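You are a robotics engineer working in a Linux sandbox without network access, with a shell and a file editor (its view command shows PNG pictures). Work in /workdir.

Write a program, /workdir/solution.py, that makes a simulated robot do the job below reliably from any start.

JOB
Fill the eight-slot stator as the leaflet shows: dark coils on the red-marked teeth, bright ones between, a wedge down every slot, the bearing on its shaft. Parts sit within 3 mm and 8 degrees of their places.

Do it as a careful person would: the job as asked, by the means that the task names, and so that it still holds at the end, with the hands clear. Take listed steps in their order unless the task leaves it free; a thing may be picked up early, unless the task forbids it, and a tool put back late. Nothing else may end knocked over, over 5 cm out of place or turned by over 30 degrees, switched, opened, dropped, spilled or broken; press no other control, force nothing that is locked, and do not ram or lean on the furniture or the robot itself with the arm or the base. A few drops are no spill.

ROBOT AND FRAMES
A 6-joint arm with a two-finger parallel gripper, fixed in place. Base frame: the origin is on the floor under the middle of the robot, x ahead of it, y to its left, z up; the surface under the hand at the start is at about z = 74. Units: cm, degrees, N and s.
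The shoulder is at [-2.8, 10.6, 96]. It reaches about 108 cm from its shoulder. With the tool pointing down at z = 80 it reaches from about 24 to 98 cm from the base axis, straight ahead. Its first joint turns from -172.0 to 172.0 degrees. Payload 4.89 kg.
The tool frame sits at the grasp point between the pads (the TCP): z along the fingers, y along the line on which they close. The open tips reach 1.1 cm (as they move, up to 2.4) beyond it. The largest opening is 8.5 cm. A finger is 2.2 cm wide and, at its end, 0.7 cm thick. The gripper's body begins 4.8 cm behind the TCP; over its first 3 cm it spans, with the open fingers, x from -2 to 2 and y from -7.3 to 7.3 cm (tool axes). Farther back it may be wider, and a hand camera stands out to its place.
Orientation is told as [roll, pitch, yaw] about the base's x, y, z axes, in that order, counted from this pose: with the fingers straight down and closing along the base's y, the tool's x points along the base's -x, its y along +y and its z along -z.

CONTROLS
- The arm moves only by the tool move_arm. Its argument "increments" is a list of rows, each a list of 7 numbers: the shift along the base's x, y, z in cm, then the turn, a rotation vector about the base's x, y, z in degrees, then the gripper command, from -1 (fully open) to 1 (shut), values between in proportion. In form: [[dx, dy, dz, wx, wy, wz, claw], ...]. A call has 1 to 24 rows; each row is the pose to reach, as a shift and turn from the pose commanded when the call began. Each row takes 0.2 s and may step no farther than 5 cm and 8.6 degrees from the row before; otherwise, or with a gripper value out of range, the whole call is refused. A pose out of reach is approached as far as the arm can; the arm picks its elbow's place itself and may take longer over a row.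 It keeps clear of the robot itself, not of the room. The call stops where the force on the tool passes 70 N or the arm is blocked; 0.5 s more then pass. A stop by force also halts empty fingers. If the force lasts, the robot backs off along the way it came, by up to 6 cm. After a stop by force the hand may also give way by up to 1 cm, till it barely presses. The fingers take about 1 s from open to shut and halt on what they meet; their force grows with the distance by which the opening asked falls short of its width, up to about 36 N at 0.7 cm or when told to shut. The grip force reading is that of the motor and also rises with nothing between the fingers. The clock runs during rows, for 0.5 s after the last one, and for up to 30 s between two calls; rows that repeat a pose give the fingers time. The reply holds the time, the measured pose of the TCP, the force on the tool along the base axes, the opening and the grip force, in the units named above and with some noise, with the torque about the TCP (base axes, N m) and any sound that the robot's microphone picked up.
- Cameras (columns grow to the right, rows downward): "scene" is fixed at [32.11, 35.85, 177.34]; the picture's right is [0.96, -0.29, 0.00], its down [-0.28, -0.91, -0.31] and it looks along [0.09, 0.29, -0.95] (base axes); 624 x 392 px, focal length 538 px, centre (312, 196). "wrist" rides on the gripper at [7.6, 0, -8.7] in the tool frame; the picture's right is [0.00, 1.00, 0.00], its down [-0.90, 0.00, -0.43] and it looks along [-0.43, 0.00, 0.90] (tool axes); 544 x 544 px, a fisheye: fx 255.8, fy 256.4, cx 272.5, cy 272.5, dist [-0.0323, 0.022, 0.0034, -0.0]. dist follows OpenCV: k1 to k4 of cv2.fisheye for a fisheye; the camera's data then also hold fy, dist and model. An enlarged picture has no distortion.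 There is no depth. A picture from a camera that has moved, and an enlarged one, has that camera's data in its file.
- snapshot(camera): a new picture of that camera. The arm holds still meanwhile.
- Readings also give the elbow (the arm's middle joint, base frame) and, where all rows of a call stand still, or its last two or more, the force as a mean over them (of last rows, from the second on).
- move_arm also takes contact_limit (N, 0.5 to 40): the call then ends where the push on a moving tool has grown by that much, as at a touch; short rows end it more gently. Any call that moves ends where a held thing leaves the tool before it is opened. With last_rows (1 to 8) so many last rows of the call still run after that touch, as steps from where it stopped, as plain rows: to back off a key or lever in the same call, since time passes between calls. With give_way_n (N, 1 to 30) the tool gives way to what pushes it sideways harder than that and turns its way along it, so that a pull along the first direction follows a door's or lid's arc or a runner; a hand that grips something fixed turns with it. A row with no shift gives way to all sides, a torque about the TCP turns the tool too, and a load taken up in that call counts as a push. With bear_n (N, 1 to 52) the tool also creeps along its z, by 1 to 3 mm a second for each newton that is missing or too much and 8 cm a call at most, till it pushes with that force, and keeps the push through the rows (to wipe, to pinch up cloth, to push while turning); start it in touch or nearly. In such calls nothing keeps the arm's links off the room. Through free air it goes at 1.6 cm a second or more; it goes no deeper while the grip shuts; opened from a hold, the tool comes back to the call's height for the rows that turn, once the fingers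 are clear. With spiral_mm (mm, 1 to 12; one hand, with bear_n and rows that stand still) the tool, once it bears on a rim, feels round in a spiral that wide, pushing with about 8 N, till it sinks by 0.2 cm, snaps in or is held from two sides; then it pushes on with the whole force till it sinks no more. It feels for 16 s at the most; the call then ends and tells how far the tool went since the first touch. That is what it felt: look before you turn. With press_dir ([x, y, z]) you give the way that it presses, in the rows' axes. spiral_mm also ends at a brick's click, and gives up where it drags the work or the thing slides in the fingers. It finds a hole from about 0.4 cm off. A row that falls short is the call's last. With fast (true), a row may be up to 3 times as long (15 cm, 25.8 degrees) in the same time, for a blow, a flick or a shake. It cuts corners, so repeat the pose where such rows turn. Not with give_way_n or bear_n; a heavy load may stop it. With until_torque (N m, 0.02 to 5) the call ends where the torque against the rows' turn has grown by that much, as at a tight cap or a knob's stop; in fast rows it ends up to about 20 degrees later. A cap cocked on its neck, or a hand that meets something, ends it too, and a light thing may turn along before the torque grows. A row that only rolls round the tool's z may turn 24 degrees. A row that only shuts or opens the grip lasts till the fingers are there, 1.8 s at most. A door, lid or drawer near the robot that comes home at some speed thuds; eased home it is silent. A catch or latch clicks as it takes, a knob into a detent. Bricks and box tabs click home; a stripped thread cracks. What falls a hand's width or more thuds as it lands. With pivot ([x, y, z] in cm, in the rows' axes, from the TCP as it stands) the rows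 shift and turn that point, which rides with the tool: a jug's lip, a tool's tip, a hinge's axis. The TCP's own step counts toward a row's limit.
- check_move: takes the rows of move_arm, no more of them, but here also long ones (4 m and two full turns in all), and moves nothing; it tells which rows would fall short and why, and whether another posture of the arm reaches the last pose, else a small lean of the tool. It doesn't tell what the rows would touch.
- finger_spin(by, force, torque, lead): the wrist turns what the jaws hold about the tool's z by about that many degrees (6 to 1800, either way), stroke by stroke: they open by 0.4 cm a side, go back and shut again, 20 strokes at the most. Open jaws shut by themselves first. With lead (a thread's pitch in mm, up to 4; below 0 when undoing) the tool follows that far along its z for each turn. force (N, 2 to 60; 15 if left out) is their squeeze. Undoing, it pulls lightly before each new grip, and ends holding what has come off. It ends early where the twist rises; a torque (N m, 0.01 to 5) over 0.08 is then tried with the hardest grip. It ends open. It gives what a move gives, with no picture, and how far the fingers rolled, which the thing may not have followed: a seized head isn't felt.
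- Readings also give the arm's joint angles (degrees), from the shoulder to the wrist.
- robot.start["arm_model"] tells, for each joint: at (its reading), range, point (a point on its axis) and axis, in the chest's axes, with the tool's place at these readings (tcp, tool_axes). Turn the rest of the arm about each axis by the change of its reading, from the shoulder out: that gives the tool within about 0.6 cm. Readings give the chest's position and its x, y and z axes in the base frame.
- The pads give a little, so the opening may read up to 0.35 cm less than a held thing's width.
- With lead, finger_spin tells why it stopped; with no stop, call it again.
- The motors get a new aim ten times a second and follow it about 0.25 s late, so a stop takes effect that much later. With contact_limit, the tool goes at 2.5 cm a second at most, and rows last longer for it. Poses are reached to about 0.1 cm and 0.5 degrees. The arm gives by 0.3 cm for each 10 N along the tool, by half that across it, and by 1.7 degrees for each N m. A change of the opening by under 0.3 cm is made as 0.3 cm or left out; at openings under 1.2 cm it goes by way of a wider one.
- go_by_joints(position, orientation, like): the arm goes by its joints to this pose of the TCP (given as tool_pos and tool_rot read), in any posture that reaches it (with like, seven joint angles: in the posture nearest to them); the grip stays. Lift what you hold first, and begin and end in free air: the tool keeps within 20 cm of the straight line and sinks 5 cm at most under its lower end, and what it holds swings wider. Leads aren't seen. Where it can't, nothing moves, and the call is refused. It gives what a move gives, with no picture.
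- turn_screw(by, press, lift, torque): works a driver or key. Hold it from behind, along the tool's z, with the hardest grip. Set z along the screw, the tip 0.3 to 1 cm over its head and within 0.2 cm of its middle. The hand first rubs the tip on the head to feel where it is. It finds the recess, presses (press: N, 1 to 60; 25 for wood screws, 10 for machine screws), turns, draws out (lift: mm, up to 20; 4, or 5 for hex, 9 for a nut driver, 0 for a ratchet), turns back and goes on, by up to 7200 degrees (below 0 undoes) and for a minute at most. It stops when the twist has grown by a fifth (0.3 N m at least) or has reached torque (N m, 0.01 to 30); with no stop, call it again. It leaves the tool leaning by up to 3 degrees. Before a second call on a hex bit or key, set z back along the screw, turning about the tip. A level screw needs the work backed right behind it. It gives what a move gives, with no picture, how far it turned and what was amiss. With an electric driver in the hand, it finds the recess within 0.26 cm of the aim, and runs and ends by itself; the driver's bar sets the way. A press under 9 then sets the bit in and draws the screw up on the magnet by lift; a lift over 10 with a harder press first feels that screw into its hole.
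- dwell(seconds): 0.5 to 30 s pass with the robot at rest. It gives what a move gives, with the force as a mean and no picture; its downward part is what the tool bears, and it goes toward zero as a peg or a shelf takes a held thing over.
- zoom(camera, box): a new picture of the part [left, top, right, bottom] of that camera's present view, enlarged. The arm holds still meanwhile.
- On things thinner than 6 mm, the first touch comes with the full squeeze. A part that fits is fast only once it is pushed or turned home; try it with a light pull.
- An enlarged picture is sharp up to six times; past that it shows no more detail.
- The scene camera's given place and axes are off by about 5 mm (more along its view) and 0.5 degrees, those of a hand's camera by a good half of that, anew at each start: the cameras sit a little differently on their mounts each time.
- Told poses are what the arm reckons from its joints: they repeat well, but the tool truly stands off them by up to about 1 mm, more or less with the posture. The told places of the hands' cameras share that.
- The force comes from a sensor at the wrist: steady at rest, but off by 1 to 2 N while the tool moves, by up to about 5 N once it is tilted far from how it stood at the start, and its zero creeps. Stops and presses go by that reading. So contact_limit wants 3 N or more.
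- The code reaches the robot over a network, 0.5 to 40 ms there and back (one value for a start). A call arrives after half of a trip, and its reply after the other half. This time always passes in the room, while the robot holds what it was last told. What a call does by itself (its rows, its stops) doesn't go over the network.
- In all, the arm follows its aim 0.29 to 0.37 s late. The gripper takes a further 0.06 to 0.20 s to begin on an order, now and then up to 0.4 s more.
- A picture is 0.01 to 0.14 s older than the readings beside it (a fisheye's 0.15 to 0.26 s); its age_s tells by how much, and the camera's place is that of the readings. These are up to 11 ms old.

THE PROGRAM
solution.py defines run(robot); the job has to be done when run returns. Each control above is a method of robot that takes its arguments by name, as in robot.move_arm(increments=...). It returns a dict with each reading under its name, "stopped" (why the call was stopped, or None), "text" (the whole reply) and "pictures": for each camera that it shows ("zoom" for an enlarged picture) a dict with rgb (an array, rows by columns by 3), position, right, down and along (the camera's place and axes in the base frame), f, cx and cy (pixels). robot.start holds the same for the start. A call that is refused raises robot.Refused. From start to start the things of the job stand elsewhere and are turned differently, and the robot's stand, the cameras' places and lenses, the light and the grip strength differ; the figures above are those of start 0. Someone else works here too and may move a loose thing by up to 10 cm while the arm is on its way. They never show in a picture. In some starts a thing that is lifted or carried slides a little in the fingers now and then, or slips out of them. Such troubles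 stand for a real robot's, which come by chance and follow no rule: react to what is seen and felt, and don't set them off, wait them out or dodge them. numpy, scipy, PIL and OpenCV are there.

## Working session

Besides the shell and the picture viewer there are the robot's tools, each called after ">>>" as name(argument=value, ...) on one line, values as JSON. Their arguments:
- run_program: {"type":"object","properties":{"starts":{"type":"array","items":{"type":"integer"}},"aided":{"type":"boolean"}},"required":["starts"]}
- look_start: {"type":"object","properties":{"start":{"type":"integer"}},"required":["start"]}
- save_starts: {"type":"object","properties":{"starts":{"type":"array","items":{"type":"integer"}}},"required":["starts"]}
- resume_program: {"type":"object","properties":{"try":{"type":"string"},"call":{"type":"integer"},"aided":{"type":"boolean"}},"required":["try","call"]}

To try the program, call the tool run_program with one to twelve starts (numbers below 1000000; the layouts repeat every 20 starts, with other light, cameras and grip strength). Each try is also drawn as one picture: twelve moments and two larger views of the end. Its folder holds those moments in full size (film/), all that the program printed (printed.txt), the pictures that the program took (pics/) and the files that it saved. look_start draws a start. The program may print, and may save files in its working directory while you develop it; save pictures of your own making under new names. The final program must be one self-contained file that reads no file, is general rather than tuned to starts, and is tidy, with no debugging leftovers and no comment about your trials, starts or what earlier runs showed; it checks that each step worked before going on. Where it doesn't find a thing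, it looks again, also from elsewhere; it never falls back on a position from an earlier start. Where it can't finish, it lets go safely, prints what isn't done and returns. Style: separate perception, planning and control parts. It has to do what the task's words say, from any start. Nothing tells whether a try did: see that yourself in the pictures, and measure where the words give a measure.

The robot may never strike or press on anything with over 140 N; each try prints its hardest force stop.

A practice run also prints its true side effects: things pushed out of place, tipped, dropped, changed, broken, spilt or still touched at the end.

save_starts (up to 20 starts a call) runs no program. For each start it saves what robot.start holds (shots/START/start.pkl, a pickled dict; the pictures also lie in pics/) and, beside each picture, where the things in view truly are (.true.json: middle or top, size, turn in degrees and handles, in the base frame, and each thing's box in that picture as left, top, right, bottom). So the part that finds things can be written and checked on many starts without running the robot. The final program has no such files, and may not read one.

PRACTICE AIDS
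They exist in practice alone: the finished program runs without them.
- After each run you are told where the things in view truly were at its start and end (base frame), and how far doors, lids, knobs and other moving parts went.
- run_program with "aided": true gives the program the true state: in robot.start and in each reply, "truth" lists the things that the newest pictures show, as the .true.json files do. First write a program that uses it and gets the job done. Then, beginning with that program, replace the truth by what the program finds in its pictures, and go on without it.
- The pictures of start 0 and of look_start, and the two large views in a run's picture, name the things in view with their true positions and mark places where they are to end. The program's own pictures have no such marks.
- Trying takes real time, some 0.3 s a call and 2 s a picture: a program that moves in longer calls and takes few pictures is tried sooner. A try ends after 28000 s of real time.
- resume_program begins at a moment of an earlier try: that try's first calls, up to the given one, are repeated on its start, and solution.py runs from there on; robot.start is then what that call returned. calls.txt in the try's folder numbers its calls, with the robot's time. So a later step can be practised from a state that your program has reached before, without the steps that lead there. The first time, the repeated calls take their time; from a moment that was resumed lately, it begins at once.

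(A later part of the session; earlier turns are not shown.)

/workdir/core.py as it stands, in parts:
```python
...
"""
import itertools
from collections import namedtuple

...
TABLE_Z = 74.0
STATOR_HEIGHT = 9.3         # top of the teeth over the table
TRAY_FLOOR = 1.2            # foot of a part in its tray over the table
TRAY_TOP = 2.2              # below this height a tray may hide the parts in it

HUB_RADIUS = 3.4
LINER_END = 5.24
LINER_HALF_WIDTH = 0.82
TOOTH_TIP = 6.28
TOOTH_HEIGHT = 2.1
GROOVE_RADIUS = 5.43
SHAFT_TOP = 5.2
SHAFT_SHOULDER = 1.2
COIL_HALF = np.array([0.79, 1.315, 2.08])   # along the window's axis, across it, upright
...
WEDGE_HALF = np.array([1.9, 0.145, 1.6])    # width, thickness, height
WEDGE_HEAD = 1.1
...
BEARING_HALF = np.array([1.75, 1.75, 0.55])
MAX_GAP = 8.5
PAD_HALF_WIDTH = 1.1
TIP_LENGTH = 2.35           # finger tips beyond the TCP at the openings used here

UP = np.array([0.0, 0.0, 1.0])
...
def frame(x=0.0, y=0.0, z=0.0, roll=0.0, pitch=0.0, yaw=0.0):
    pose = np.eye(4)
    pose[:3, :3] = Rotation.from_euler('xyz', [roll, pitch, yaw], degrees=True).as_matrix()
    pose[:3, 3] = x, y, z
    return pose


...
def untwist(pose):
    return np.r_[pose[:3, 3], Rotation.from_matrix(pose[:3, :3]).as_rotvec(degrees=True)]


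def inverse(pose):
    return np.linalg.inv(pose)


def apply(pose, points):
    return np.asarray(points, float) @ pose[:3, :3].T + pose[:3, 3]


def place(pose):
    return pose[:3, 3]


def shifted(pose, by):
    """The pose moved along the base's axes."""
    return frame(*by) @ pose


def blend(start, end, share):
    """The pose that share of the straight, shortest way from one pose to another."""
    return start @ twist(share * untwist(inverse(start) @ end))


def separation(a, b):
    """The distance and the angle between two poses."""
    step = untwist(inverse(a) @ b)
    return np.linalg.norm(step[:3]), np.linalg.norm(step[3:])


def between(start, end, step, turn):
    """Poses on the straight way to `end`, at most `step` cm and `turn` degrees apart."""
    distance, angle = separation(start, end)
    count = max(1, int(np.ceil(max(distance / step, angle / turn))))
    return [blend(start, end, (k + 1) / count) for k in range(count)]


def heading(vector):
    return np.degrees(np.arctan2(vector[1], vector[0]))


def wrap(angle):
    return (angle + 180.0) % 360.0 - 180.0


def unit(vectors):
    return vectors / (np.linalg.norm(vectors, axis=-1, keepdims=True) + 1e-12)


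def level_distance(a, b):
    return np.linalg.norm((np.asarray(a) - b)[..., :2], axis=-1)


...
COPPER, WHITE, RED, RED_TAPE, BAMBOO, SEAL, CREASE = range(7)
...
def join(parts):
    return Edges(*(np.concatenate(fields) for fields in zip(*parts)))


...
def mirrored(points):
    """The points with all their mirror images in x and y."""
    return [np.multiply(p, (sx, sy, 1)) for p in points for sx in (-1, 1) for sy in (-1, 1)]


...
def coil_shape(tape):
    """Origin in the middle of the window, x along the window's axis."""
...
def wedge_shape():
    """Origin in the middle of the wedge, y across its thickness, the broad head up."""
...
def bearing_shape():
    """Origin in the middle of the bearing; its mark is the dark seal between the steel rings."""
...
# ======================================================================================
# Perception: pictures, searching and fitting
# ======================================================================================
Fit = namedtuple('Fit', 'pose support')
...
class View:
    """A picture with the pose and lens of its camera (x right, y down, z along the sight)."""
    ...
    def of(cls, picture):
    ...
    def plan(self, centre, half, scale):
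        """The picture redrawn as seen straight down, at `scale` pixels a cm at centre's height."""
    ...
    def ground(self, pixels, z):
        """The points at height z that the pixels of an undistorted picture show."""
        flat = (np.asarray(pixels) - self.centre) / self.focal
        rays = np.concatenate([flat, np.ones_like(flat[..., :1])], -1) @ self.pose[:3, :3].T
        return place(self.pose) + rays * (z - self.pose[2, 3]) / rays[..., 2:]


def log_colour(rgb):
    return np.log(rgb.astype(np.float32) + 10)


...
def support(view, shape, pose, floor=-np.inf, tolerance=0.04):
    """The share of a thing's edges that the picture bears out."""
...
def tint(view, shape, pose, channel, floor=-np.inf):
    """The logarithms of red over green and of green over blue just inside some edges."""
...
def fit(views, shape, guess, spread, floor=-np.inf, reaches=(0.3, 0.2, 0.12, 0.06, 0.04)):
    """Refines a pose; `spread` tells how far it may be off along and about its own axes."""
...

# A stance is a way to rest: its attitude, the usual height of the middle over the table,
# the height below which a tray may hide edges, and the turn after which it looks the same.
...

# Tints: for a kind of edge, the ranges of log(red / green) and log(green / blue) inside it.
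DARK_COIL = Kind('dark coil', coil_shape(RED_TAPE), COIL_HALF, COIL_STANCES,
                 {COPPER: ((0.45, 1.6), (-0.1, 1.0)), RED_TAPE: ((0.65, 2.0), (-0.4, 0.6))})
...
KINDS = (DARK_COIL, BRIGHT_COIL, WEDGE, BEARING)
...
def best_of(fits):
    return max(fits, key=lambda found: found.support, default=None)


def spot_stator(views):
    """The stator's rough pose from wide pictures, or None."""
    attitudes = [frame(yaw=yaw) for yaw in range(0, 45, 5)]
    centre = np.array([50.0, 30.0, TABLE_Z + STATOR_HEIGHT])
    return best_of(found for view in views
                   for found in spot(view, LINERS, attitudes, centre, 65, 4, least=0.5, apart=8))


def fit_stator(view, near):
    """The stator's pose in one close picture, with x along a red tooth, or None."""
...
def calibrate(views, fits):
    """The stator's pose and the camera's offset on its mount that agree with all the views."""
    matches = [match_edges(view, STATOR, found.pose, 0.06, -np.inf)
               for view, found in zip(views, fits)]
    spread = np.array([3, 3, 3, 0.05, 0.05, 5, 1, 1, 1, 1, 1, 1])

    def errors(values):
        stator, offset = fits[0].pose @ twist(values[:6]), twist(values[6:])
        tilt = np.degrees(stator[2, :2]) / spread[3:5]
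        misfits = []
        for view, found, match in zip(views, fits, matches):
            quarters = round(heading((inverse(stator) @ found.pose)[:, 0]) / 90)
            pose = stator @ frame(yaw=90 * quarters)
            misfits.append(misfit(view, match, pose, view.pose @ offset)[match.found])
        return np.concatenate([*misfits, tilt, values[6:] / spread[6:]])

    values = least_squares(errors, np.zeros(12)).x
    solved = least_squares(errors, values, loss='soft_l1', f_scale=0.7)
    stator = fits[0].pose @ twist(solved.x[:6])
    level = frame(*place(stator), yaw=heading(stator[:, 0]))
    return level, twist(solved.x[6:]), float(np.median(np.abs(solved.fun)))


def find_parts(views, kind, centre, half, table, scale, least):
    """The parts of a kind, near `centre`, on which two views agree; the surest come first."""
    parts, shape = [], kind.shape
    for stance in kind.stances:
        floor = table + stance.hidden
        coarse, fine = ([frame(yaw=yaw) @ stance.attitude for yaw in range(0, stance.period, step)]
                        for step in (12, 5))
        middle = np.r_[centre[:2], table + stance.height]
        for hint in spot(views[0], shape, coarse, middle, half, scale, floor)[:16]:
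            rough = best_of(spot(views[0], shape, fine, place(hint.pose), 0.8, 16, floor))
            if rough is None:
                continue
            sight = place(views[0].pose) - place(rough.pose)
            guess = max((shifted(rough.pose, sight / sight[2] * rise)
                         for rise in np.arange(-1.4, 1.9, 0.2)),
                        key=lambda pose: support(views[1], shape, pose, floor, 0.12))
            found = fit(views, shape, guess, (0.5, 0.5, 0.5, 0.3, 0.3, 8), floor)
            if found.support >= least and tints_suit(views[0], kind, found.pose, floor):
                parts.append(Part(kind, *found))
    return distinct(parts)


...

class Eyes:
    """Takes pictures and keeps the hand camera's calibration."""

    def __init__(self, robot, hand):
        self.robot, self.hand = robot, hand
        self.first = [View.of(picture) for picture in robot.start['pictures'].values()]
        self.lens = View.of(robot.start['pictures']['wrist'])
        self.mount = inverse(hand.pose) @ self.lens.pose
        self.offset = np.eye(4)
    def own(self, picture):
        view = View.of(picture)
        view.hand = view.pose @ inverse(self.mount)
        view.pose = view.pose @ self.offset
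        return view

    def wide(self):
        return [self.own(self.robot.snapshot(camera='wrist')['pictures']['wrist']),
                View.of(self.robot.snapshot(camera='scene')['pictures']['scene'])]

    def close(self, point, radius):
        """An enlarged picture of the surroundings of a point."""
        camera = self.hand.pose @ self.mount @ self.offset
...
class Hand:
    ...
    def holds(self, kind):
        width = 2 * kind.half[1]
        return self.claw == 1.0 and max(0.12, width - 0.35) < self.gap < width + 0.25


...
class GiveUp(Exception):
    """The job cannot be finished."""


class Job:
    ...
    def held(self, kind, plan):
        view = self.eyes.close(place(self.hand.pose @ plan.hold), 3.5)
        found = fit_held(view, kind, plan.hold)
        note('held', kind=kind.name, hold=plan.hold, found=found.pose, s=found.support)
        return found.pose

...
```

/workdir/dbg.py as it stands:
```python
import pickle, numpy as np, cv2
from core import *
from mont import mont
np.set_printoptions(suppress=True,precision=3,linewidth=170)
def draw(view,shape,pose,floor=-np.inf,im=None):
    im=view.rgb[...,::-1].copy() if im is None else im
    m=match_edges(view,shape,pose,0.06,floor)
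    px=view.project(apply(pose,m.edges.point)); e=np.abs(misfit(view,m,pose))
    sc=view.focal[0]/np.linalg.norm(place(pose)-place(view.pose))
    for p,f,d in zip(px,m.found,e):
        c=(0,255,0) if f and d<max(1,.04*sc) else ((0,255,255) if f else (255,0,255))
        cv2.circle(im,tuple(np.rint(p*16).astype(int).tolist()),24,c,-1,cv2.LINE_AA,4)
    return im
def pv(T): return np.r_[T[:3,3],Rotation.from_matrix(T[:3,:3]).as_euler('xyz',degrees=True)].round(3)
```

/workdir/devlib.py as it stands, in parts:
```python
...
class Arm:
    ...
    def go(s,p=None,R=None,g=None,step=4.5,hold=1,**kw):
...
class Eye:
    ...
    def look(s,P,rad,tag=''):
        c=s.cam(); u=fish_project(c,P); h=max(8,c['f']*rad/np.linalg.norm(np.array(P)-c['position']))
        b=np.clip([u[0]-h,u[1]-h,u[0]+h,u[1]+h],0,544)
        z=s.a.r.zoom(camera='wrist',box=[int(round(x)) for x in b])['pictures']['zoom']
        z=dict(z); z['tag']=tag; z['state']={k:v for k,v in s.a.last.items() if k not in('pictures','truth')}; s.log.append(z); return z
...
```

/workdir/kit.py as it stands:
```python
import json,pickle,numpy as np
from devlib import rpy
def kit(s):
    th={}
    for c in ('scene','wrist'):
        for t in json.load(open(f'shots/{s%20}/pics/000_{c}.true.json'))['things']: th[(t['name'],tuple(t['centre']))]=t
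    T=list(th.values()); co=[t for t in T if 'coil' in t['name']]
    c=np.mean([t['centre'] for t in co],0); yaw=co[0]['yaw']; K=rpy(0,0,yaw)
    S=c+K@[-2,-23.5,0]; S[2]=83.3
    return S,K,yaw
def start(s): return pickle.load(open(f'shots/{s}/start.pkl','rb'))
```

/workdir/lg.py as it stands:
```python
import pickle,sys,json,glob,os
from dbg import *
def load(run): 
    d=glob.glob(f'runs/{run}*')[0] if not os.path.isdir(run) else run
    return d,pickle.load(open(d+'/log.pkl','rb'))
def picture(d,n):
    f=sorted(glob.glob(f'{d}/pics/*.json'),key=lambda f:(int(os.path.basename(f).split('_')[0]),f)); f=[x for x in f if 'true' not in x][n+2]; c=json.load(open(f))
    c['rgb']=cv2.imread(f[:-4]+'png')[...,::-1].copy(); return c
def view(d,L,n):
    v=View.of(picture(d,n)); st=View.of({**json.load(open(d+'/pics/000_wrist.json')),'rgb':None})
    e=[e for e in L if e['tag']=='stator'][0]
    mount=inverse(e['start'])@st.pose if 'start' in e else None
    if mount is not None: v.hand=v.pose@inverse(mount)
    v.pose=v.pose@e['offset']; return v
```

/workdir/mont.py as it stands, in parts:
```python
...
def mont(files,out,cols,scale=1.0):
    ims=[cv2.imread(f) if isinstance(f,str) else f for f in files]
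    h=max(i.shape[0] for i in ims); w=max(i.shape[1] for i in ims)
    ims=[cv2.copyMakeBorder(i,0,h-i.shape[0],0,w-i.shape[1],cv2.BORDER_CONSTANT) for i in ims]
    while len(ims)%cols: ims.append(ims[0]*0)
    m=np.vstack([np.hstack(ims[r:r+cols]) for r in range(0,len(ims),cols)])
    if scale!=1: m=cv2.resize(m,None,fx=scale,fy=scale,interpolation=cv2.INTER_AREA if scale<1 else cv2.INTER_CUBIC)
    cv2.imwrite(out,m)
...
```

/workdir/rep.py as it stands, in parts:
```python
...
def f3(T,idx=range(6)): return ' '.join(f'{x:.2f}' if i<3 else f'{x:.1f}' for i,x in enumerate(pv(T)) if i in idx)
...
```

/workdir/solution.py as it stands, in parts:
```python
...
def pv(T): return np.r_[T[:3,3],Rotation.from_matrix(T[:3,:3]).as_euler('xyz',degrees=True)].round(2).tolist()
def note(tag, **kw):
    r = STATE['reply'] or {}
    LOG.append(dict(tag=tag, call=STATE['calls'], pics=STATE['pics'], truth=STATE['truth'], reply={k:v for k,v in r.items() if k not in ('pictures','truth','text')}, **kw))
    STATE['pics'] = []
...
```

View /workdir/pics/m.png

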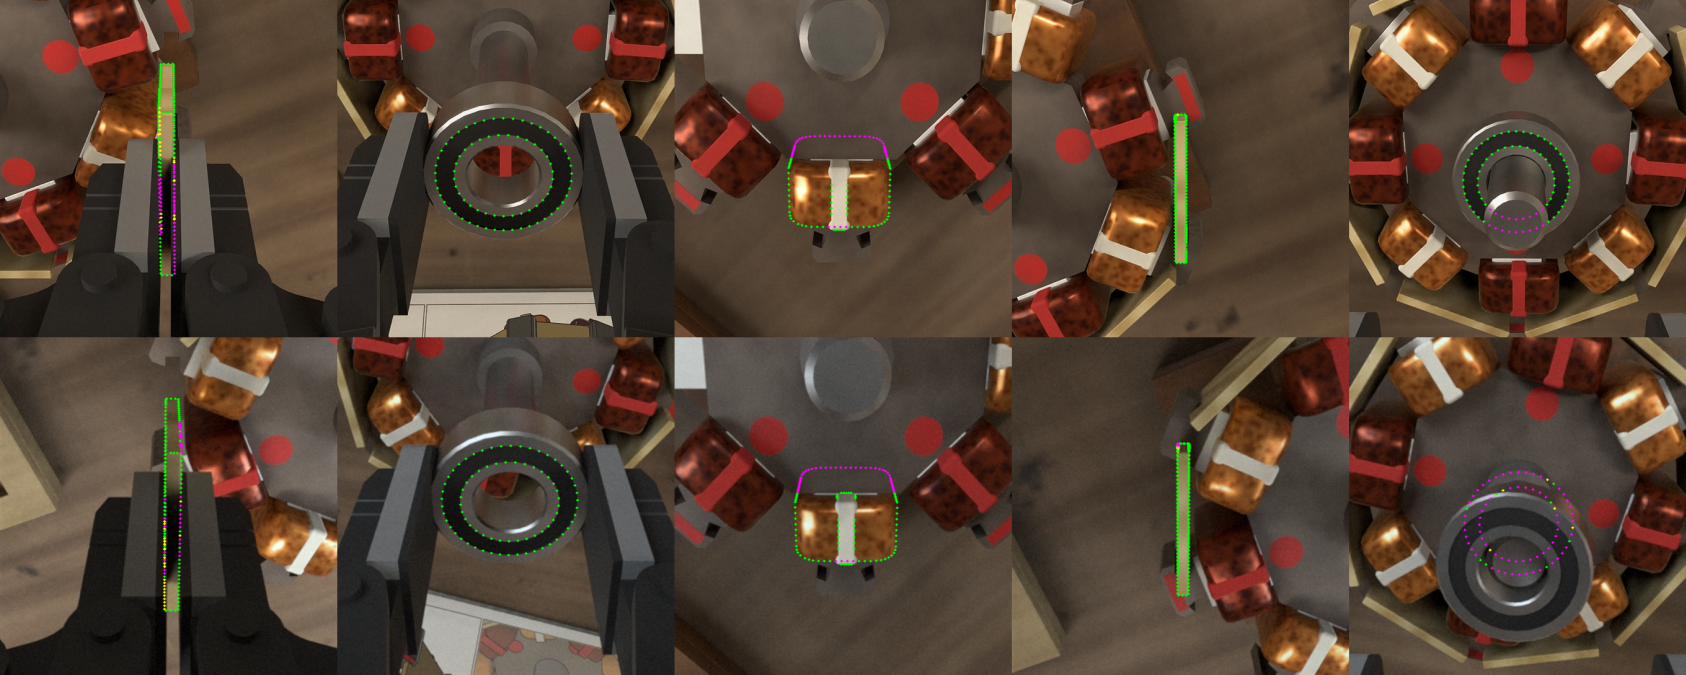

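```bash
cd /workdir && python3 - <<'EOF'
from lg import *
from kit import kit,start
ims=[]
for s in range(20):
    S,K,yaw=kit(s); v=View.of(start(s)['pictures']['scene']); w=View.of(start(s)['pictures']['wrist'])
    c=np.r_[S[:2],74]
    im=v.plan(c,50,2.6).rgb[...,::-1].copy(); m=im.shape[0]//2
    im=cv2.warpAffine(im,cv2.getRotationMatrix2D((m,m),90-yaw,1),im.shape[:2])
    for u,vv in ((-17,0),(-17,10),(-17,-10)): cv2.circle(im,(int(m-vv*2.6),int(m-u*2.6)),8,(0,255,0),1)
    cv2.putText(im,f'{s} {S[0]:.0f},{S[1]:.0f}',(3,14),0,.45,(0,255,255)); ims.append(im[:-30])
mont(ims,'pics/m.png',5,1)
EOF
```

```text
(no output)
```

View /workdir/pics/m.png

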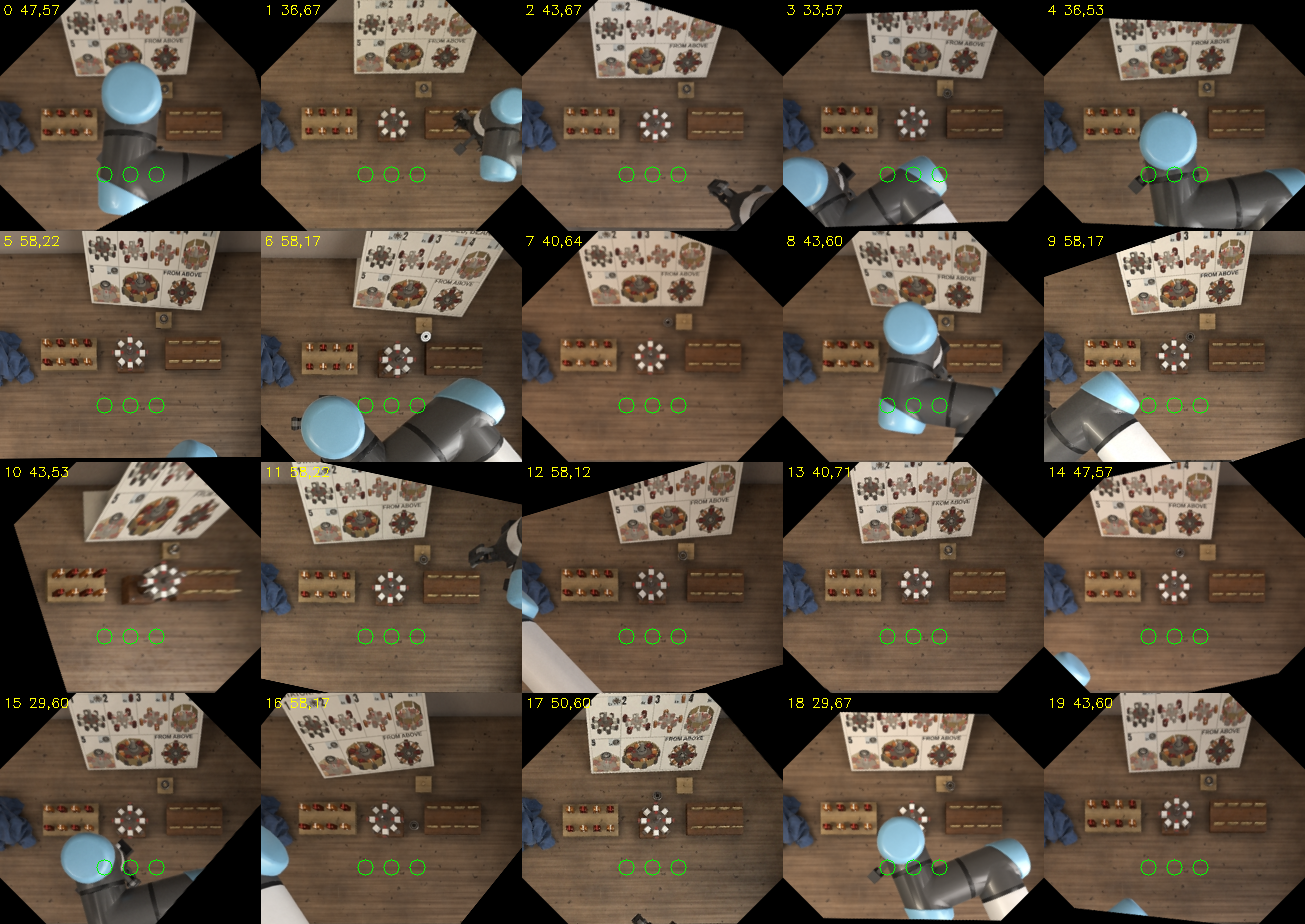

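```bash
cd /workdir && mkdir -p bak && cp -r src bak/src_v1 && python3 - <<'EOF'
p='src/a_head.py'; s=open(p).read()
s=s.replace("import itertools\n","import functools\nimport itertools\n")
s=s.replace("TRAY_TOP = 2.2              # below this height a tray may hide the parts in it\n","TRAY_TOP = 2.2\nLEAFLET_HEIGHT = 28.0\nLEAFLET_LEAN = 13.0\n")
s=s.replace("TIP_LENGTH = 2.35           # finger tips beyond the TCP at the openings used here\n","")
s=s.replace('''def level_distance(a, b):''','''def tilt(pose):
    return np.degrees(np.arccos(np.clip(pose[2, 2], -1, 1)))


def level_distance(a, b):''')
open(p,'w').write(s)

p='src/d_finding.py'; s=open(p).read()
a=s.index("# A stance is a way"); b=s.index("# Tints:")
s=s[:a]+'''# A stance is a way to lie: the direction in the part that points up, the turn after which it
# looks the same, and how far it may be tilted from that. `alike` are the part's symmetries.
Stance = namedtuple('Stance', 'up period play')
Kind = namedtuple('Kind', 'name shape half tints rests leans alike')
Part = namedtuple('Part', 'kind pose support')


def leaning_stances(wanted, count=80):
    """Stances spread evenly over the wanted upward directions."""
    z = 1 - (2 * np.arange(count) + 1) / count
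    around = np.arange(count) * np.pi * (3 - np.sqrt(5))
    ups = np.c_[np.sqrt(1 - z * z) * np.cos(around), np.sqrt(1 - z * z) * np.sin(around), z]
    return [Stance(up, 360, 12.0) for up in ups if wanted(*up)]


def coil_kind(name, tape, tints):
    return Kind(name, coil_shape(tape), COIL_HALF, tints,
                [Stance(up, 180, 0.3) for up in np.eye(3)[[2, 0, 1]]],
                leaning_stances(lambda x, y, z: x > -0.1 and z > -0.1),
                [frame(roll=roll, yaw=yaw) for roll in (0, 180) for yaw in (0, 180)])


'''+s[b:]
a=s.index("DARK_COIL = Kind"); b=s.index("KINDS = ")
s=s[:a]+'''DARK_COIL = coil_kind('dark coil', RED_TAPE,
                      {COPPER: ((0.45, 1.6), (-0.1, 1.0)), RED_TAPE: ((0.65, 2.0), (-0.4, 0.6))})
BRIGHT_COIL = coil_kind('bright coil', WHITE,
                        {COPPER: ((0.25, 0.85), (0.3, 1.3)), WHITE: ((-0.2, 0.4), (-0.2, 0.5))})
WEDGE = Kind('wedge', wedge_shape(), WEDGE_HALF, {BAMBOO: ((-0.1, 0.35), (0.15, 0.8))},
             [Stance(UP, 180, 0.3), Stance((0, 1, 0), 360, 0.3)],
             leaning_stances(lambda x, y, z: y > -0.1), [frame(yaw=0), frame(yaw=180)])
BEARING = Kind('bearing', bearing_shape(), BEARING_HALF, {SEAL: ((-0.3, 0.3), (-0.3, 0.3))},
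               [Stance(UP, 1, 4.0)], [Stance((0, side, 1), 360, 12.0) for side in (0.35, 0.8, 1.7)],
               [frame(yaw=yaw) for yaw in range(0, 360, 45)])
'''+s[b:]
a=s.index("def find_parts"); b=s.index("class Eyes")
s=s[:a]+'''def find_leaflet(view, middle):
    """The foot of the leaflet near a point on the table: its frame, x away, and half its width."""
    scale = 2
    plan = view.plan(middle, 36, scale)
    red, _, blue = np.moveaxis(log_colour(plan.rgb), 2, 0)
    points = plan.ground(np.dstack(np.meshgrid(*map(np.arange, blue.shape))), middle[2]) - middle
    usual = np.median(blue[np.linalg.norm(points, axis=2) < 17])
    pale = (blue > usual + 0.5) & (red - blue < 0.33) & (np.linalg.norm(points, axis=2) > 11)
    pale = cv2.morphologyEx(pale.astype(np.uint8), cv2.MORPH_CLOSE, np.ones((3, 3), np.uint8))
    count, labels, stats, _ = cv2.connectedComponentsWithStats(pale)
    areas = stats[1:, cv2.CC_STAT_AREA] / scale ** 2
    if count < 2 or areas.max() < 40:
        return None
    points = points[labels == 1 + areas.argmax()]
    foot = max((frame(yaw=yaw) for yaw in range(0, 360, 2)),
               key=lambda turn: (points @ turn[:3, 0]).min())
    away, along, _ = (points @ foot[:3, :3]).T
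    return (shifted(foot, middle) @ frame(away.min(), (along.max() + along.min()) / 2),
            np.ptp(along) / 2 + 2)


def attitude_of(stance):
    attitude = np.eye(4)
    attitude[:3, :3] = Rotation.align_vectors([UP], [stance.up])[0].as_matrix()
    return attitude


def half_height(kind, pose):
    up = np.abs(pose[2, :3])
    if kind is BEARING:
        up = np.array([np.hypot(*up[:2]), 0.0, up[2]])
    return up @ kind.half


def foot_of(part):
    return place(part.pose) - half_height(part.kind, part.pose) * UP


def find_parts(views, kind, stances, foot, half, scale, least):
    """The parts resting near `foot` on which two views agree; the surest come first."""
    parts, shape = [], kind.shape
    for stance in stances:
        attitude = attitude_of(stance)
        height = half_height(kind, attitude)
        standing = stance.play < 1 and height > 1.5
        floor = foot[2] + TRAY_TOP - TRAY_FLOOR if standing else -np.inf
        spread = np.r_[0.5, 0.5, 0.5, np.maximum(8 * np.abs(attitude[2, :3]), stance.play)]
        attitudes = [frame(yaw=yaw) @ attitude for yaw in range(0, stance.period, 10)]
        hints = spot(views[0], shape, attitudes, foot + height * UP, half, scale, floor)
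        for hint in hints[:max(1, round(0.6 * half))]:
            if half > 5:
                hint = best_of(spot(views[0], shape, attitudes, place(hint.pose), 0.8, 16, floor, 0))
            sight = place(views[0].pose) - place(hint.pose)
            guess = max((shifted(hint.pose, sight / sight[2] * rise)
                         for rise in np.arange(-1.6, 1.9, 0.2)),
                        key=lambda pose: support(views[1], shape, pose, floor, 0.12))
            found = fit(views, shape, guess, spread, floor)
            if found.support >= least and tints_suit(views[0], kind, found.pose, floor):
                parts.append(Part(kind, *found))
    return distinct(parts)


def tints_suit(view, kind, pose, floor=-np.inf):
    return all(low <= value <= high for channel, ranges in kind.tints.items()
               for value, (low, high) in zip(tint(view, kind.shape, pose, channel, floor), ranges))


def apart(thing, others, distance=2.0):
    return all(np.linalg.norm(place(thing.pose) - place(other.pose)) > distance for other in others)


def distinct(parts):
    """The parts without those that are only weaker readings of another."""
    kept = []
    for part in sorted(parts, key=lambda p: -p.support):
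        if apart(part, kept):
            kept.append(part)
    return kept


def measure_part(views, hint):
    """The part near a hint from two close views, resting plainly or leaning, or None."""
    kind, foot = hint.kind, foot_of(hint)
    best = best_of(find_parts(views, kind, kind.rests, foot, 2.0, 16, 0.5))
    if best is None or best.support < 0.75:
        leaning = best_of(find_parts(views, kind, kind.leans, foot, 2.0, 12, 0.5))
        if leaning and (best is None or leaning.support > best.support + 0.1):
            best = leaning
    return best


def measure_hold(view, kind, hold):
    """How a part sits in the fingers, between which it can only slide and swing."""
    def refine(guess, slide, swing):
        axes = np.abs(guess[:3, :3].T)
        spread = np.r_[axes @ (slide, 0.05, slide), axes @ (0.5, swing, 0.5)]
        return fit([view], kind.shape, view.hand @ guess, spread, reaches=(0.2, 0.12, 0.06, 0.04))

    sight = unit(place(hold) - place(inverse(view.hand) @ view.pose))
    across = np.cross(sight, (0, 1, 0))
    unmoved = shifted(hold, -place(hold))
    trials = [frame(*(place(hold) + side * across + depth * sight), pitch=swing) @ unmoved
              for side in np.arange(-1.4, 1.5, 0.2) for depth in (-0.4, 0.3, 1.0)
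              for swing in range(-28, 29, 7)]
    trials.sort(key=lambda trial: -support(view, kind.shape, view.hand @ trial, tolerance=0.1))
    kept = refine(hold, 0.06, 4.0 if kind is BEARING else 1.5)
    moved = best_of(refine(trial, 0.4, 6.0) for trial in trials[:4])
    best = moved if moved.support > kept.support + 0.08 else kept
    note('holdfit', kept=Fit(inverse(view.hand) @ kept.pose, kept.support), moved=Fit(inverse(view.hand) @ moved.pose, moved.support))
    return inverse(view.hand) @ best.pose if best.support > 0.3 else hold


def measure_seating(view, seat):
    """How far the part on a seat stands out from it, or None if no such part is there."""
    kind = seat.kind
    floor = seat.pose[2, 3] + {'wedge': 0.55, 'bearing': -1.0}.get(kind.name, 1.1)
    along = np.abs(seat.way @ seat.pose[:3, :3])
    spread = np.r_[0.04 + 0.3 * along, 1.0, 1.0, 3.0]
    sag = 0.0 if seat.way[2] else 0.1
    best = best_of(fit([view], kind.shape, shifted(seat.pose, out * seat.way - sag * UP), spread,
                       floor, reaches=(0.2, 0.12, 0.06, 0.04))
                   for out in np.arange(0, seat.mouth - 0.8 * (kind is not BEARING), 0.4))
    note('seating', seat=seat.name, kind=kind.name, at=seat.pose, off=inverse(seat.pose) @ best.pose, s=best.support)
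    if best.support < 0.5 or not tints_suit(view, kind, best.pose, floor):
        return None
    return (place(best.pose) - place(seat.pose)) @ seat.way


'''+s[b:]
s=s.replace('''    def wide(self):
        return [self.own(self.robot.snapshot(camera='wrist')['pictures']['wrist']),
                View.of(self.robot.snapshot(camera='scene')['pictures']['scene'])]
''','''    def wide(self):
        return self.own(self.robot.snapshot(camera='wrist')['pictures']['wrist'])

    def scene(self):
        return View.of(self.robot.snapshot(camera='scene')['pictures']['scene'])
''')
s=s.replace("tilt = np.degrees(stator[2, :2]) / spread[3:5]","slant = np.degrees(stator[2, :2]) / 0.05").replace("[*misfits, tilt, values[6:] / spread[6:]]","[*misfits, slant, values[6:]]").replace("    spread = np.array([3, 3, 3, 0.05, 0.05, 5, 1, 1, 1, 1, 1, 1])\n","")
open(p,'w').write(s)
EOF
cat > src/e_planning.py <<'EOF'


# ======================================================================================
# Planning: reach and free room
# ======================================================================================

class Arm:
    """The arm's kinematics, from the model that the robot gives."""

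    MARGIN = 12.0       # degrees kept from each joint's limits

    def __init__(self, start):
        model = start['arm_model']
        chest = frame(*start['chest position'])
        chest[:3, :3] = np.transpose(start['chest axes'])
        limits = np.array(model['range'])
        used = limits[:, 1] > limits[:, 0]
        self.points = apply(chest, model['point'])[used]
        self.axes = unit(np.array(model['axis']) @ chest[:3, :3].T)[used]
        self.home = np.array(model['at'])[used]
        self.low, self.high = (limits[used] + (self.MARGIN, -self.MARGIN)).T
        self.tool = frame(*start['tool_pos'], *start['tool_rot'])
        self.base = self.points[0]

    def forward(self, joints):
        """The hand's pose and its derivatives by the joints."""
        turns = Rotation.from_rotvec(self.axes * (joints - self.home)[:, None], degrees=True)
        chain, axes, points = np.eye(4), [], []
        for turn, axis, point in zip(turns.as_matrix(), self.axes, self.points):
            axes.append(chain[:3, :3] @ axis)
            points.append(apply(chain, point))
            link = np.eye(4)
            link[:3, :3], link[:3, 3] = turn, point - turn @ point
            chain = chain @ link
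        pose = chain @ self.tool
        return pose, np.c_[np.radians(np.cross(axes, place(pose) - points)), axes].T

    def bearing_of(self, pose):
        return heading(place(pose) - self.base)

    def guess(self, pose):
        """Rough joint angles for a hand that points down."""
        joints = self.home.copy()
        swing = wrap(self.bearing_of(pose) - self.bearing_of(self.tool))
        joints[0] += swing
        joints[-1] = wrap(joints[-1] + swing - heading(pose[:, 1]) + heading(self.tool[:, 1]))
        return joints

    def solve(self, pose):
        """The joint angles for a pose in the arm's present posture, or None."""
        joints = self.guess(pose)
        for _ in range(18):
            now, slope = self.forward(joints)
            error = np.r_[place(pose) - place(now), untwist(pose @ inverse(now))[3:]]
            if np.abs(error).max() < 0.05:
                return np.r_[joints[:-1], wrap(joints[-1])]
            change = np.linalg.solve(slope.T @ slope + 1e-4 * np.eye(6), slope.T @ error)
            joints += change / max(1.0, np.abs(change).max() / 20)
        return None

    def reaches(self, pose):
        joints = self.solve(pose)
        return joints is not None and bool(((joints > self.low) & (joints < self.high)).all())

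    def drawn_in(self, pose):
        """The pose, drawn towards the base as far as it takes to reach it."""
        inward = unit((self.base - place(pose)) * (1, 1, 0))
        nearer = (shifted(pose, inward * pull) for pull in range(0, 24, 2))
        return next((near for near in nearer if self.reaches(near)), pose)

    def turn_between(self, start, goal):
        """The turn about the vertical that leads to `goal` within the wrist's range."""
        first, last = (self.guess(pose) if joints is None else joints
                       for pose, joints in ((p, self.solve(p)) for p in (start, goal)))
        change = last - first
        return change[0] - change[-1]


def tip_length(gap):
    """How far the finger tips reach beyond the TCP; they swing on links 5.6 cm long."""
    return np.sqrt(5.6 ** 2 - (gap / 2 - 0.66) ** 2) - 3.2


def tip_corners(gap):
    return np.array(mirrored([(PAD_HALF_WIDTH, gap / 2, -tip_length(gap))]))


@functools.lru_cache(maxsize=None)
def hand_outline(gap):
    """Points on the fingers, the gripper, the wrist and the hand camera."""
    inner, tip, links = gap / 2, -tip_length(gap), 6.2 + gap / 8
    profile = np.array([(tip, PAD_HALF_WIDTH, inner, inner + 0.7),
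                        (tip + 1.0, PAD_HALF_WIDTH, inner, inner + 0.7),
                        (tip + 1.1, PAD_HALF_WIDTH, inner, inner + 1.35),
                        (1.0, 1.4, inner, inner + 1.8), (3.0, 1.8, inner, inner + 2.6),
                        (4.8, 2.0, 0.0, links), (7.8, 3.8, 0.0, links),
                        (12.0, 4.0, 0.0, 4.0), (18.0, 5.0, 0.0, 5.0), (28.0, 6.5, 0.0, 6.5)])
    points = []
    for z in np.r_[tip + np.arange(0, 3.4, 0.55), np.arange(2, 9, 1.4), np.arange(10, 29, 3)]:
        wide, near, far = (np.interp(z, profile[:, 0], profile[:, k]) for k in (1, 2, 3))
        points += [(x, y, z) for x in (0.25 * wide, wide) for y in np.linspace(near, far, 3)]
    camera = itertools.product((-10.0, -7.6, -5.0), (-2.5, 0.0, 2.5), (8.0, 10.0, 12.0))
    return np.vstack([mirrored(points), list(camera)])


# A box whose upright edges are rounded by `radius`, which adds to its width.
Box = namedtuple('Box', 'pose half radius')


def distance_to(box, points):
    beyond = np.maximum(np.abs(apply(inverse(box.pose), points)) - box.half, 0)
    level = np.maximum(np.linalg.norm(beyond[:, :2], axis=1) - box.radius, 0)
    return np.hypot(level, beyond[:, 2]).min()


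class Room:
    """What the hand has to keep clear of."""

    SUNK = 0.45     # the tops of things on which parts lie count as this much lower

    def __init__(self, stator):
        self.middle = place(stator) - STATOR_HEIGHT * UP
        self.table = self.middle[2]
        foot = stator @ frame(z=-STATOR_HEIGHT)
        self.work = [Box(stator @ frame(z=-1.3), (0, 0, 1.9), TOOTH_TIP + 0.1),
                     Box(stator, (0, 0, SHAFT_TOP), 0.8)]
        self.fixed = [Box(foot, (3.3, 3.3, 7.0), 0.0),
                      Box(foot, (6.0, 6.0, TRAY_FLOOR - self.SUNK), 0.0)]
        self.leaflet = []
        self.parts = []
        self.touched = []

    def add_leaflet(self, foot, half_width):
        depth = 12.0
        pose = foot @ frame(pitch=LEAFLET_LEAN) @ frame(depth, 0, LEAFLET_HEIGHT / 2)
        self.leaflet = [Box(pose, (depth, half_width, LEAFLET_HEIGHT / 2), 0.0)]

    def add_tray(self, parts):
        """The tray that holds these parts upright."""
        points = np.float32([place(part.pose)[:2] for part in parts
                             if abs(foot_of(part)[2] - self.table - TRAY_FLOOR) < 0.5])
        if len(points) >= 4:
            centre, size, yaw = cv2.minAreaRect(points)
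            half = (*(np.array(size) / 2 + 3.0), TRAY_TOP - self.SUNK)
            self.fixed.append(Box(frame(*centre, self.table, yaw=yaw), half, 0.0))

    def add_touch(self, hand, gap):
        """Remembers that something stands under the finger tips."""
        self.touched += [Box(hand @ frame(0, side * (gap / 2 + 0.35), -tip_length(gap) - 1.0),
                             (0.6, 0.1, 1.0), 0.0) for side in (-1, 1)]

    def may_hold(self, part):
        """Whether a part can really be where it seems to be."""
        return (foot_of(part)[2] > self.table - 0.8
                and all(distance_to(box, [place(part.pose)]) > 0.3 for box in self.leaflet))

    def clearance(self, hand, gap, load=(), at_work=False):
        outline = hand_outline(round(gap, 1))
        points = apply(hand, np.vstack([outline, np.reshape(load, (-1, 3))]))
        boxes = self.fixed + self.leaflet + self.touched + ([] if at_work else self.work)
        boxes += [Box(part.pose, part.kind.half, 0.0) for part in self.parts]
        heights = points[:len(outline), 2] - self.table + np.where(outline[:, 2] < 0, self.SUNK, -0.5)
        return min(heights.min(), *(distance_to(box, points) for box in boxes))


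# ======================================================================================
# Planning: seats, grasps and routes
# ======================================================================================

# A part goes to its seat against the direction `way`; `mouth` cm out it may first touch, and
# `wait` leads from the seat to where it is held up for a last look. `outward` is radial.
Seat = namedtuple('Seat', 'name kind pose way mouth wait outward')
Grip = namedtuple('Grip', 'pose axis width')
Plan = namedtuple('Plan', 'grip hold seat goal')

SPARE = 1.2         # how much wider than a part the fingers open
LEANS = (0, -8, 8, -16, 16, -24, 24, -30, 30, -38, 38, -46, 46, -54, 54)


def seats_of(stator):
    seats = []
    for index in range(8):
        tooth = stator @ frame(yaw=45 * index)
        home = tooth @ frame(HUB_RADIUS + COIL_HALF[0], 0, -TOOTH_HEIGHT / 2)
        way = tooth[:3, 0]
        seats.append(Seat(f'tooth {index + 1}', BRIGHT_COIL if index % 2 else DARK_COIL, home,
                          way, TOOTH_TIP - HUB_RADIUS, 3.8 * way + 3.0 * UP, way))
        slot = tooth @ frame(yaw=22.5)
        home = slot @ frame(GROOVE_RADIUS, 0, WEDGE_HEAD - WEDGE_HALF[2], yaw=90)
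        seats.append(Seat(f'slot {index + 1}', WEDGE, home, UP, 3.0, 4.8 * UP, slot[:3, 0]))
    home = stator @ frame(z=SHAFT_SHOULDER + BEARING_HALF[2])
    return seats + [Seat('the shaft', BEARING, home, UP, SHAFT_TOP - SHAFT_SHOULDER, 5.8 * UP, 0 * UP)]


def table_seat(kind, pose):
    return Seat(None, kind, pose, UP, 0.0, 3.0 * UP, 0 * UP)


def hand_around(point, closing, lean, depth, width):
    """The hand's pose with `point` amid its pads, `depth` cm over their lowest corner."""
    pose = frame(*point)
    ahead = unit(np.cross(closing, UP))
    pose[:3, :3] = np.column_stack([ahead, closing, np.cross(ahead, closing)])
    slope, side = max(np.tan(np.radians(abs(lean))), 1e-6), 1 if lean >= 0 else -1
    chord = depth * slope, max(-depth / slope,
                               depth * slope - 2 * PAD_HALF_WIDTH / np.cos(np.radians(lean)))
    return (pose @ frame(-side * np.mean(chord), 0, -depth, pitch=lean)
            @ frame(-side * PAD_HALF_WIDTH, 0, tip_length(width)))


def grips_on(part):
    """The ways to grip a part: closing along one of its level axes and leaning about that."""
    kind, pose = part.kind, part.pose
    height = half_height(kind, pose)
    if kind is BEARING:
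        ways = [(1, (pose @ frame(yaw=yaw))[:3, 1]) for yaw in range(0, 360, 15)]
    else:
        ways = [(axis, side * pose[:3, axis]) for axis in range(3) for side in (-1, 1)]
    flattest = min(abs(closing[2]) for _, closing in ways)
    for axis, closing in ways:
        if abs(closing[2]) > flattest + 0.2:
            continue
        if kind is WEDGE:
            point, depth = apply(pose, (0, 0, 0 if axis == 2 else 1.15)), 0.45
        else:
            point, depth = place(pose) + 0.8 * (height > 2) * UP, 1.2
        above_foot = point[2] - foot_of(part)[2] - abs(closing[2]) * kind.half[axis]
        depth = max(0.1, min(depth, above_foot - min(0.2, 0.2 * height)))
        width = 2 * kind.half[axis]
        for lean in LEANS:
            yield Grip(hand_around(point, closing, lean, depth, width), axis, width)


def approach_to(grasp):
    """The poses from which the hand goes down to a grasp, and through which it leaves."""
    above = shifted(grasp, 1.5 * UP)
    return above @ frame(z=4.0), above


def seat_admits(seat, grip, hand):
    """Whether the fingers, gripping so, find room at the seat."""
    lean, outward = tilt(hand), hand[:3, 2] @ seat.outward
    if seat.name is None:
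        return lean < 48 and abs(hand[2, 1]) < 0.2
    if seat.kind is WEDGE and grip.axis == 0:
        return lean < 62 and outward > -0.1
    return grip.axis == 1 and lean < (17 if seat.way[2] else 31) and outward > -0.3


class Planner:
    def __init__(self, arm, room, camera):
        self.arm, self.room, self.camera = arm, room, camera

    def free(self, pose, gap, margin, **options):
        return self.room.clearance(pose, gap, **options) > margin and self.arm.reaches(pose)

    def vantage(self, eye, yaw, gap):
        """A free pose that puts the hand camera at `eye` or over it, near the given yaw."""
        poses = [frame(*(eye + rise * UP), yaw=yaw + turn) @ frame(*-self.camera)
                 for turn in (0, 60, -60, 120, -120, 180) for rise in (0, 3, 6, 9)]
        fallback = shifted(poses[0], 18 * UP)
        return next((p for p in poses if self.free(p, gap, 2.0)), self.arm.drawn_in(fallback))

    def crossing(self, start, goal, height, turn, skirt):
        """Poses across at a height; with `skirt` they go round the stator rather than over it."""
        unturned = frame(yaw=-turn) @ goal
        first, last = (place(pose) - self.room.middle for pose in (start, goal))
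        radii = np.linalg.norm(first[:2]), np.linalg.norm(last[:2])
        sweep = wrap(heading(last) - heading(first))
        poses = []
        for share in np.linspace(0, 1, 9):
            pose = frame(yaw=share * turn) @ blend(start, unturned, share)
            offset = (1 - share) * first + share * last
            if skirt and min(radii) > 3 and 0 < share < 1:
                radius = max(9.5, np.linalg.norm(offset[:2]))
                offset = radius * frame(yaw=heading(first) + share * sweep)[:3, 0]
            pose[:3, 3] = *(self.room.middle + offset)[:2], height
            poses.append(self.arm.drawn_in(pose))
        return poses

    def route(self, start, goal, gap, load=()):
        """The lowest free way to a pose for the hand and what it holds."""
        def clear(poses, margin):
            return all(self.room.clearance(pose, gap, load) > margin
                       for a, b in zip(poses, poses[1:]) for pose in between(a, b, 2.0, 15.0))

        turn = self.arm.turn_between(start, goal)
        if separation(start, goal)[0] < 15 and abs(turn) < 45 and clear([start, goal], 1.5):
            return [goal]
        lowest = max(start[2, 3], goal[2, 3], self.room.table + 12)
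        for height in np.arange(lowest, max(lowest + 1, self.room.table + 30), 3):
            poses = self.crossing(start, goal, height, turn, len(load) > 0)
            if clear(poses, 0.6 if len(load) else 1.5):
                break
        return poses + [goal]

    def to_seats(self, part, seats):
        """The plainest way to take a part and bring it to one of the seats, or None."""
        options = []
        for grip in grips_on(part):
            hold = inverse(grip.pose) @ part.pose
            wrist = self.arm.guess(grip.pose)[-1]
            facing = abs(wrap(heading(grip.pose[:, 0]) - self.arm.bearing_of(grip.pose)))
            for (rank, seat), alike in itertools.product(enumerate(seats), part.kind.alike):
                hand = seat.pose @ alike @ inverse(hold)
                if seat_admits(seat, grip, hand):
                    cost = (10 * (tilt(grip.pose) + tilt(hand)) + facing + 60 * rank
                            + 0.5 * abs(self.arm.guess(hand)[-1] - wrist) + 400 * (grip.axis != 1)
                            + 500 * (hand[:3, 2] @ seat.outward < -0.05))
                    options.append((cost, Plan(grip, hold, seat, seat.pose @ alike)))
        takes = {}
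        for _, plan in sorted(options, key=lambda option: option[0]):
            if id(plan.grip) not in takes:
                takes[id(plan.grip)] = self.can_take(plan.grip)
            if takes[id(plan.grip)] and self.can_bring(plan):
                return plan
        return None

    def can_take(self, grip):
        ready, above = approach_to(grip.pose)
        poses = grip.pose, above, blend(above, ready, 0.5), ready
        gap = grip.width + SPARE
        return (all(self.free(pose, gap, 0.3) for pose in poses)
                and all(self.room.clearance(shifted(ready, rise * UP), gap) > 0.3
                        for rise in (2, 4, 6, 9)))

    def can_bring(self, plan):
        hand = plan.goal @ inverse(plan.hold)
        on_stator = plan.seat.name is not None
        return all(self.free(pose, plan.grip.width + SPARE, 1.0 if on_stator else 0.3,
                             at_work=on_stator) for pose in (hand, shifted(hand, plan.seat.wait)))

    def table_seats(self, kind, stance):
        """Places on the free table, on the robot's side of the stator."""
        def room_at(spot):
            return min([8.0] + [level_distance(place(p.pose), spot) for p in self.room.parts])

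        attitude = attitude_of(stance)
        toward = heading(self.arm.base - self.room.middle)
        spot = max((apply(frame(*self.room.middle, yaw=toward + turn), (16, 0, 0))
                    for turn in (0, 25, -25)), key=room_at)
        middle = spot + half_height(kind, attitude) * UP
        return [table_seat(kind, frame(*middle, yaw=toward + yaw) @ attitude)
                for yaw in range(0, stance.period, 30)]

    def onward(self, part, seats):
        """A plan that brings a part to a seat or, failing that, stands a coil upright."""
        plan = self.to_seats(part, seats)
        if plan is None and part.kind.half is COIL_HALF:
            plan = self.to_seats(part, self.table_seats(part.kind, part.kind.rests[0]))
        return plan

    def next_move(self, part, seats):
        """A plan that gets a part on, if need be by first laying it where there is room."""
        plan = self.onward(part, seats)
        if plan is None and any(self.can_take(grip) for grip in grips_on(part)):
            stances = part.kind.rests[part.kind is not BEARING:]
            handy = [seat for stance in stances for seat in self.table_seats(part.kind, stance)
                     if self.onward(Part(part.kind, seat.pose, 1.0), seats)]
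            plan = self.to_seats(part, handy)
        return plan


def calibration_pose(arm, stator, camera, attitude):
    """A hand pose that shows the stator from above, with the given roll, pitch and turn."""
    roll, pitch, turn = attitude
    yaw = heading(stator - arm.base) + turn
    return arm.drawn_in(frame(*stator, roll, pitch, yaw) @ frame(*((-1.7, 0, 19.5) - camera)))
EOF
cat > src/f_control.py <<'EOF'


# ======================================================================================
# Control
# ======================================================================================

class Slipped(Exception):
    """The part has left the fingers."""


class Hand:
    """Moves the gripper to absolute poses and keeps its latest readings."""

    FAST, SLOW = 4.5, 0.7       # cm a row
    TURN = 8.0                  # degrees a row
    ROWS = 21
    SIDE_STIFFNESS = 70.0       # N a cm

    def __init__(self, robot):
        self.robot = robot
        self.read(robot.start)
        self.aim = self.pose
        self.opening = self.gap
        self.held_width = None

    def read(self, reply):
        self.pose = frame(*reply['tool_pos'], *reply['tool_rot'])
        self.force = np.array(reply.get('mean force', reply['contact_force']))
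        self.gap = reply['finger_gap']

    def row(self, pose):
        shift, turn = place(pose) - place(self.aim), untwist(pose @ inverse(self.aim))[3:]
        claw = np.clip(1 - 2 * self.opening / MAX_GAP, -1, 1)
        return [float(value) for value in (*shift, *turn, claw)]

    def move(self, *poses, step=FAST, rest=0, **limits):
        """Goes through the poses; False if something stopped it."""
        path = [self.aim]
        for pose in poses:
            path += between(path[-1], pose, step, self.TURN)
        for first in range(1, len(path), self.ROWS):
            batch = path[first:first + self.ROWS]
            if first + self.ROWS >= len(path):
                batch += batch[-1:] * rest
            reply = self.robot.move_arm(increments=[self.row(pose) for pose in batch], **limits)
            self.read(reply)
            self.aim = self.aim_after(reply['stopped'], batch[-1])
            if self.held_width and ('left the tool' in str(reply['stopped']) or not self.spans(
                    self.held_width)):
                self.held_width = None
                raise Slipped
            if reply['stopped']:
                return False
        return True

    def aim_after(self, stopped, end):
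        """The pose that the robot takes as commanded after a call."""
        if not stopped:
            return end
        if "row's line" not in stopped:
            return self.pose
        line = place(end) - place(self.aim)
        return blend(self.aim, end, (place(self.pose) - place(self.aim)) @ line / (line @ line))

    def shift(self, by, **options):
        return self.move(shifted(self.aim, by), **options)

    def feel(self, pose, step):
        """Goes slowly towards a pose until it touches something; how many cm were left."""
        self.move(pose, step=step, contact_limit=4.0)
        return separation(self.aim, pose)[0]

    def press(self, pose, limit):
        """Steps towards a pose, yielding sideways, until the push against it passes `limit`."""
        way = unit(place(pose) - place(self.aim))
        unloaded, aside = self.force, np.zeros(3)
        for stop in between(self.aim, pose, 0.22, self.TURN):
            self.move(shifted(stop, aside))
            push = self.force - unloaded
            against = -push @ way
            side = push + against * way
            if against > limit or np.linalg.norm(push) > 25:
                break
            if np.linalg.norm(side) > 2.0:
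                aside += unit(side) * min(0.1, np.linalg.norm(side) / self.SIDE_STIFFNESS)
        note('press', against=against, aside=np.linalg.norm(aside), left=(place(pose) - place(self.pose)) @ way)

    def spans(self, width):
        return max(0.12, width - 0.55) < self.gap < width + 0.35

    def open(self, gap):
        self.opening, self.held_width = gap, None
        self.move(self.aim, rest=1)

    def grip(self, width):
        """Shuts the fingers; True if they hold something of that width."""
        self.opening = 0.0
        self.move(self.aim, rest=2)
        self.held_width = width if self.spans(width) else None
        return self.held_width is not None
EOF
cat > src/g_job.py <<'EOF'


# ======================================================================================
# The job
# ======================================================================================

class GiveUp(Exception):
    """The job cannot be finished."""


class Job:
    """Fills the seats in the leaflet's order and checks each one."""

    CALIBRATION = [(0, 0, 0), (0, 0, 100), (22, 0, 0), (0, -25, 0), (-22, 0, 0), (0, 0, -100)]
    HOME_TOLERANCE = 0.22

    def __init__(self, robot):
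        self.hand = Hand(robot)
        self.eyes = Eyes(robot, self.hand)
        self.arm = Arm(robot.start)
        self.camera = place(self.eyes.mount)
        self.bench = self.room = self.planner = None
        self.seats, self.filled = [], set()

    def do(self):
        self.find_stator()
        self.survey()
        for kind in KINDS:
            if kind is WEDGE:
                self.review(DARK_COIL, BRIGHT_COIL)
            self.fill(kind)

    def open_seats(self, *kinds):
        return [seat for seat in self.seats if seat.kind.name in [kind.name for kind in kinds]
                and seat.name not in self.filled]

    def known(self, kind):
        return [part for part in self.room.parts if part.kind is kind]

    def travel(self, goal, load=()):
        hand = self.hand
        for _ in range(3):
            gap = max(hand.gap, hand.opening)
            arrived = hand.move(*self.planner.route(hand.aim, goal, gap, load), rest=2)
            distance, angle = separation(hand.pose, goal)
            if arrived and distance < 0.4 and angle < 1.5:
                return
            note('astray', distance=distance, angle=angle)
            hand.aim = hand.pose
            hand.shift(2 * UP)
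        raise GiveUp('the arm cannot get to where it has to be')

    # ---------------------------------------------------------------- finding things

    def set_scene(self, stator):
        outward = self.arm.bearing_of(stator)
        self.room = Room(stator)
        self.planner = Planner(self.arm, self.room, self.camera)
        self.bench = frame(*self.room.middle,
                           yaw=outward + (heading(stator[:, 0]) - outward + 45) % 90 - 45)

    def stator_sightings(self):
        """Rough poses of the stator, from the first pictures and then from other places."""
        yield spot_stator(self.eyes.first)
        for swing in (45, 15, 70):
            goal = frame(*self.arm.base[:2], TABLE_Z + 42, yaw=swing) @ frame(45)
            self.hand.move(frame(*place(self.hand.aim)[:2], goal[2, 3],
                                 yaw=heading(self.hand.aim[:, 0])), goal, rest=2)
            yield spot_stator([self.eyes.wide(), self.eyes.scene()])

    def find_stator(self):
        """Measures the stator and, on it, the hand camera's true place."""
        for rough in filter(None, self.stator_sightings()):
            near, views, fits = rough.pose, [], []
            for attitude in self.CALIBRATION:
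                self.set_scene(near)
                self.travel(calibration_pose(self.arm, place(near), self.camera, attitude))
                view = self.eyes.close(place(near), 7.5 if fits else 9.5)
                found = fit_stator(view, place(near))
                if found:
                    views.append(view)
                    fits.append(found)
                    near = fits[0].pose
                elif not fits:
                    break
            if len(fits) >= 5:
                stator, offset, error = calibrate(views, fits)
                note('stator', start=self.arm.tool, pose=stator, offset=offset, error=error, s=[f.support for f in fits])
                if error < 1.0:
                    self.eyes.offset = offset
                    self.set_scene(stator)
                    self.seats = sorted(seats_of(stator), key=self.awkwardness, reverse=True)
                    return
        raise GiveUp('the stator was not found')

    def awkwardness(self, seat):
        """Seats to the near left and right have most room, so they are kept for last."""
        return abs(abs(wrap(heading(seat.outward) - heading(self.bench[:, 0]))) - 115)

    def overhead(self, centre, radius):
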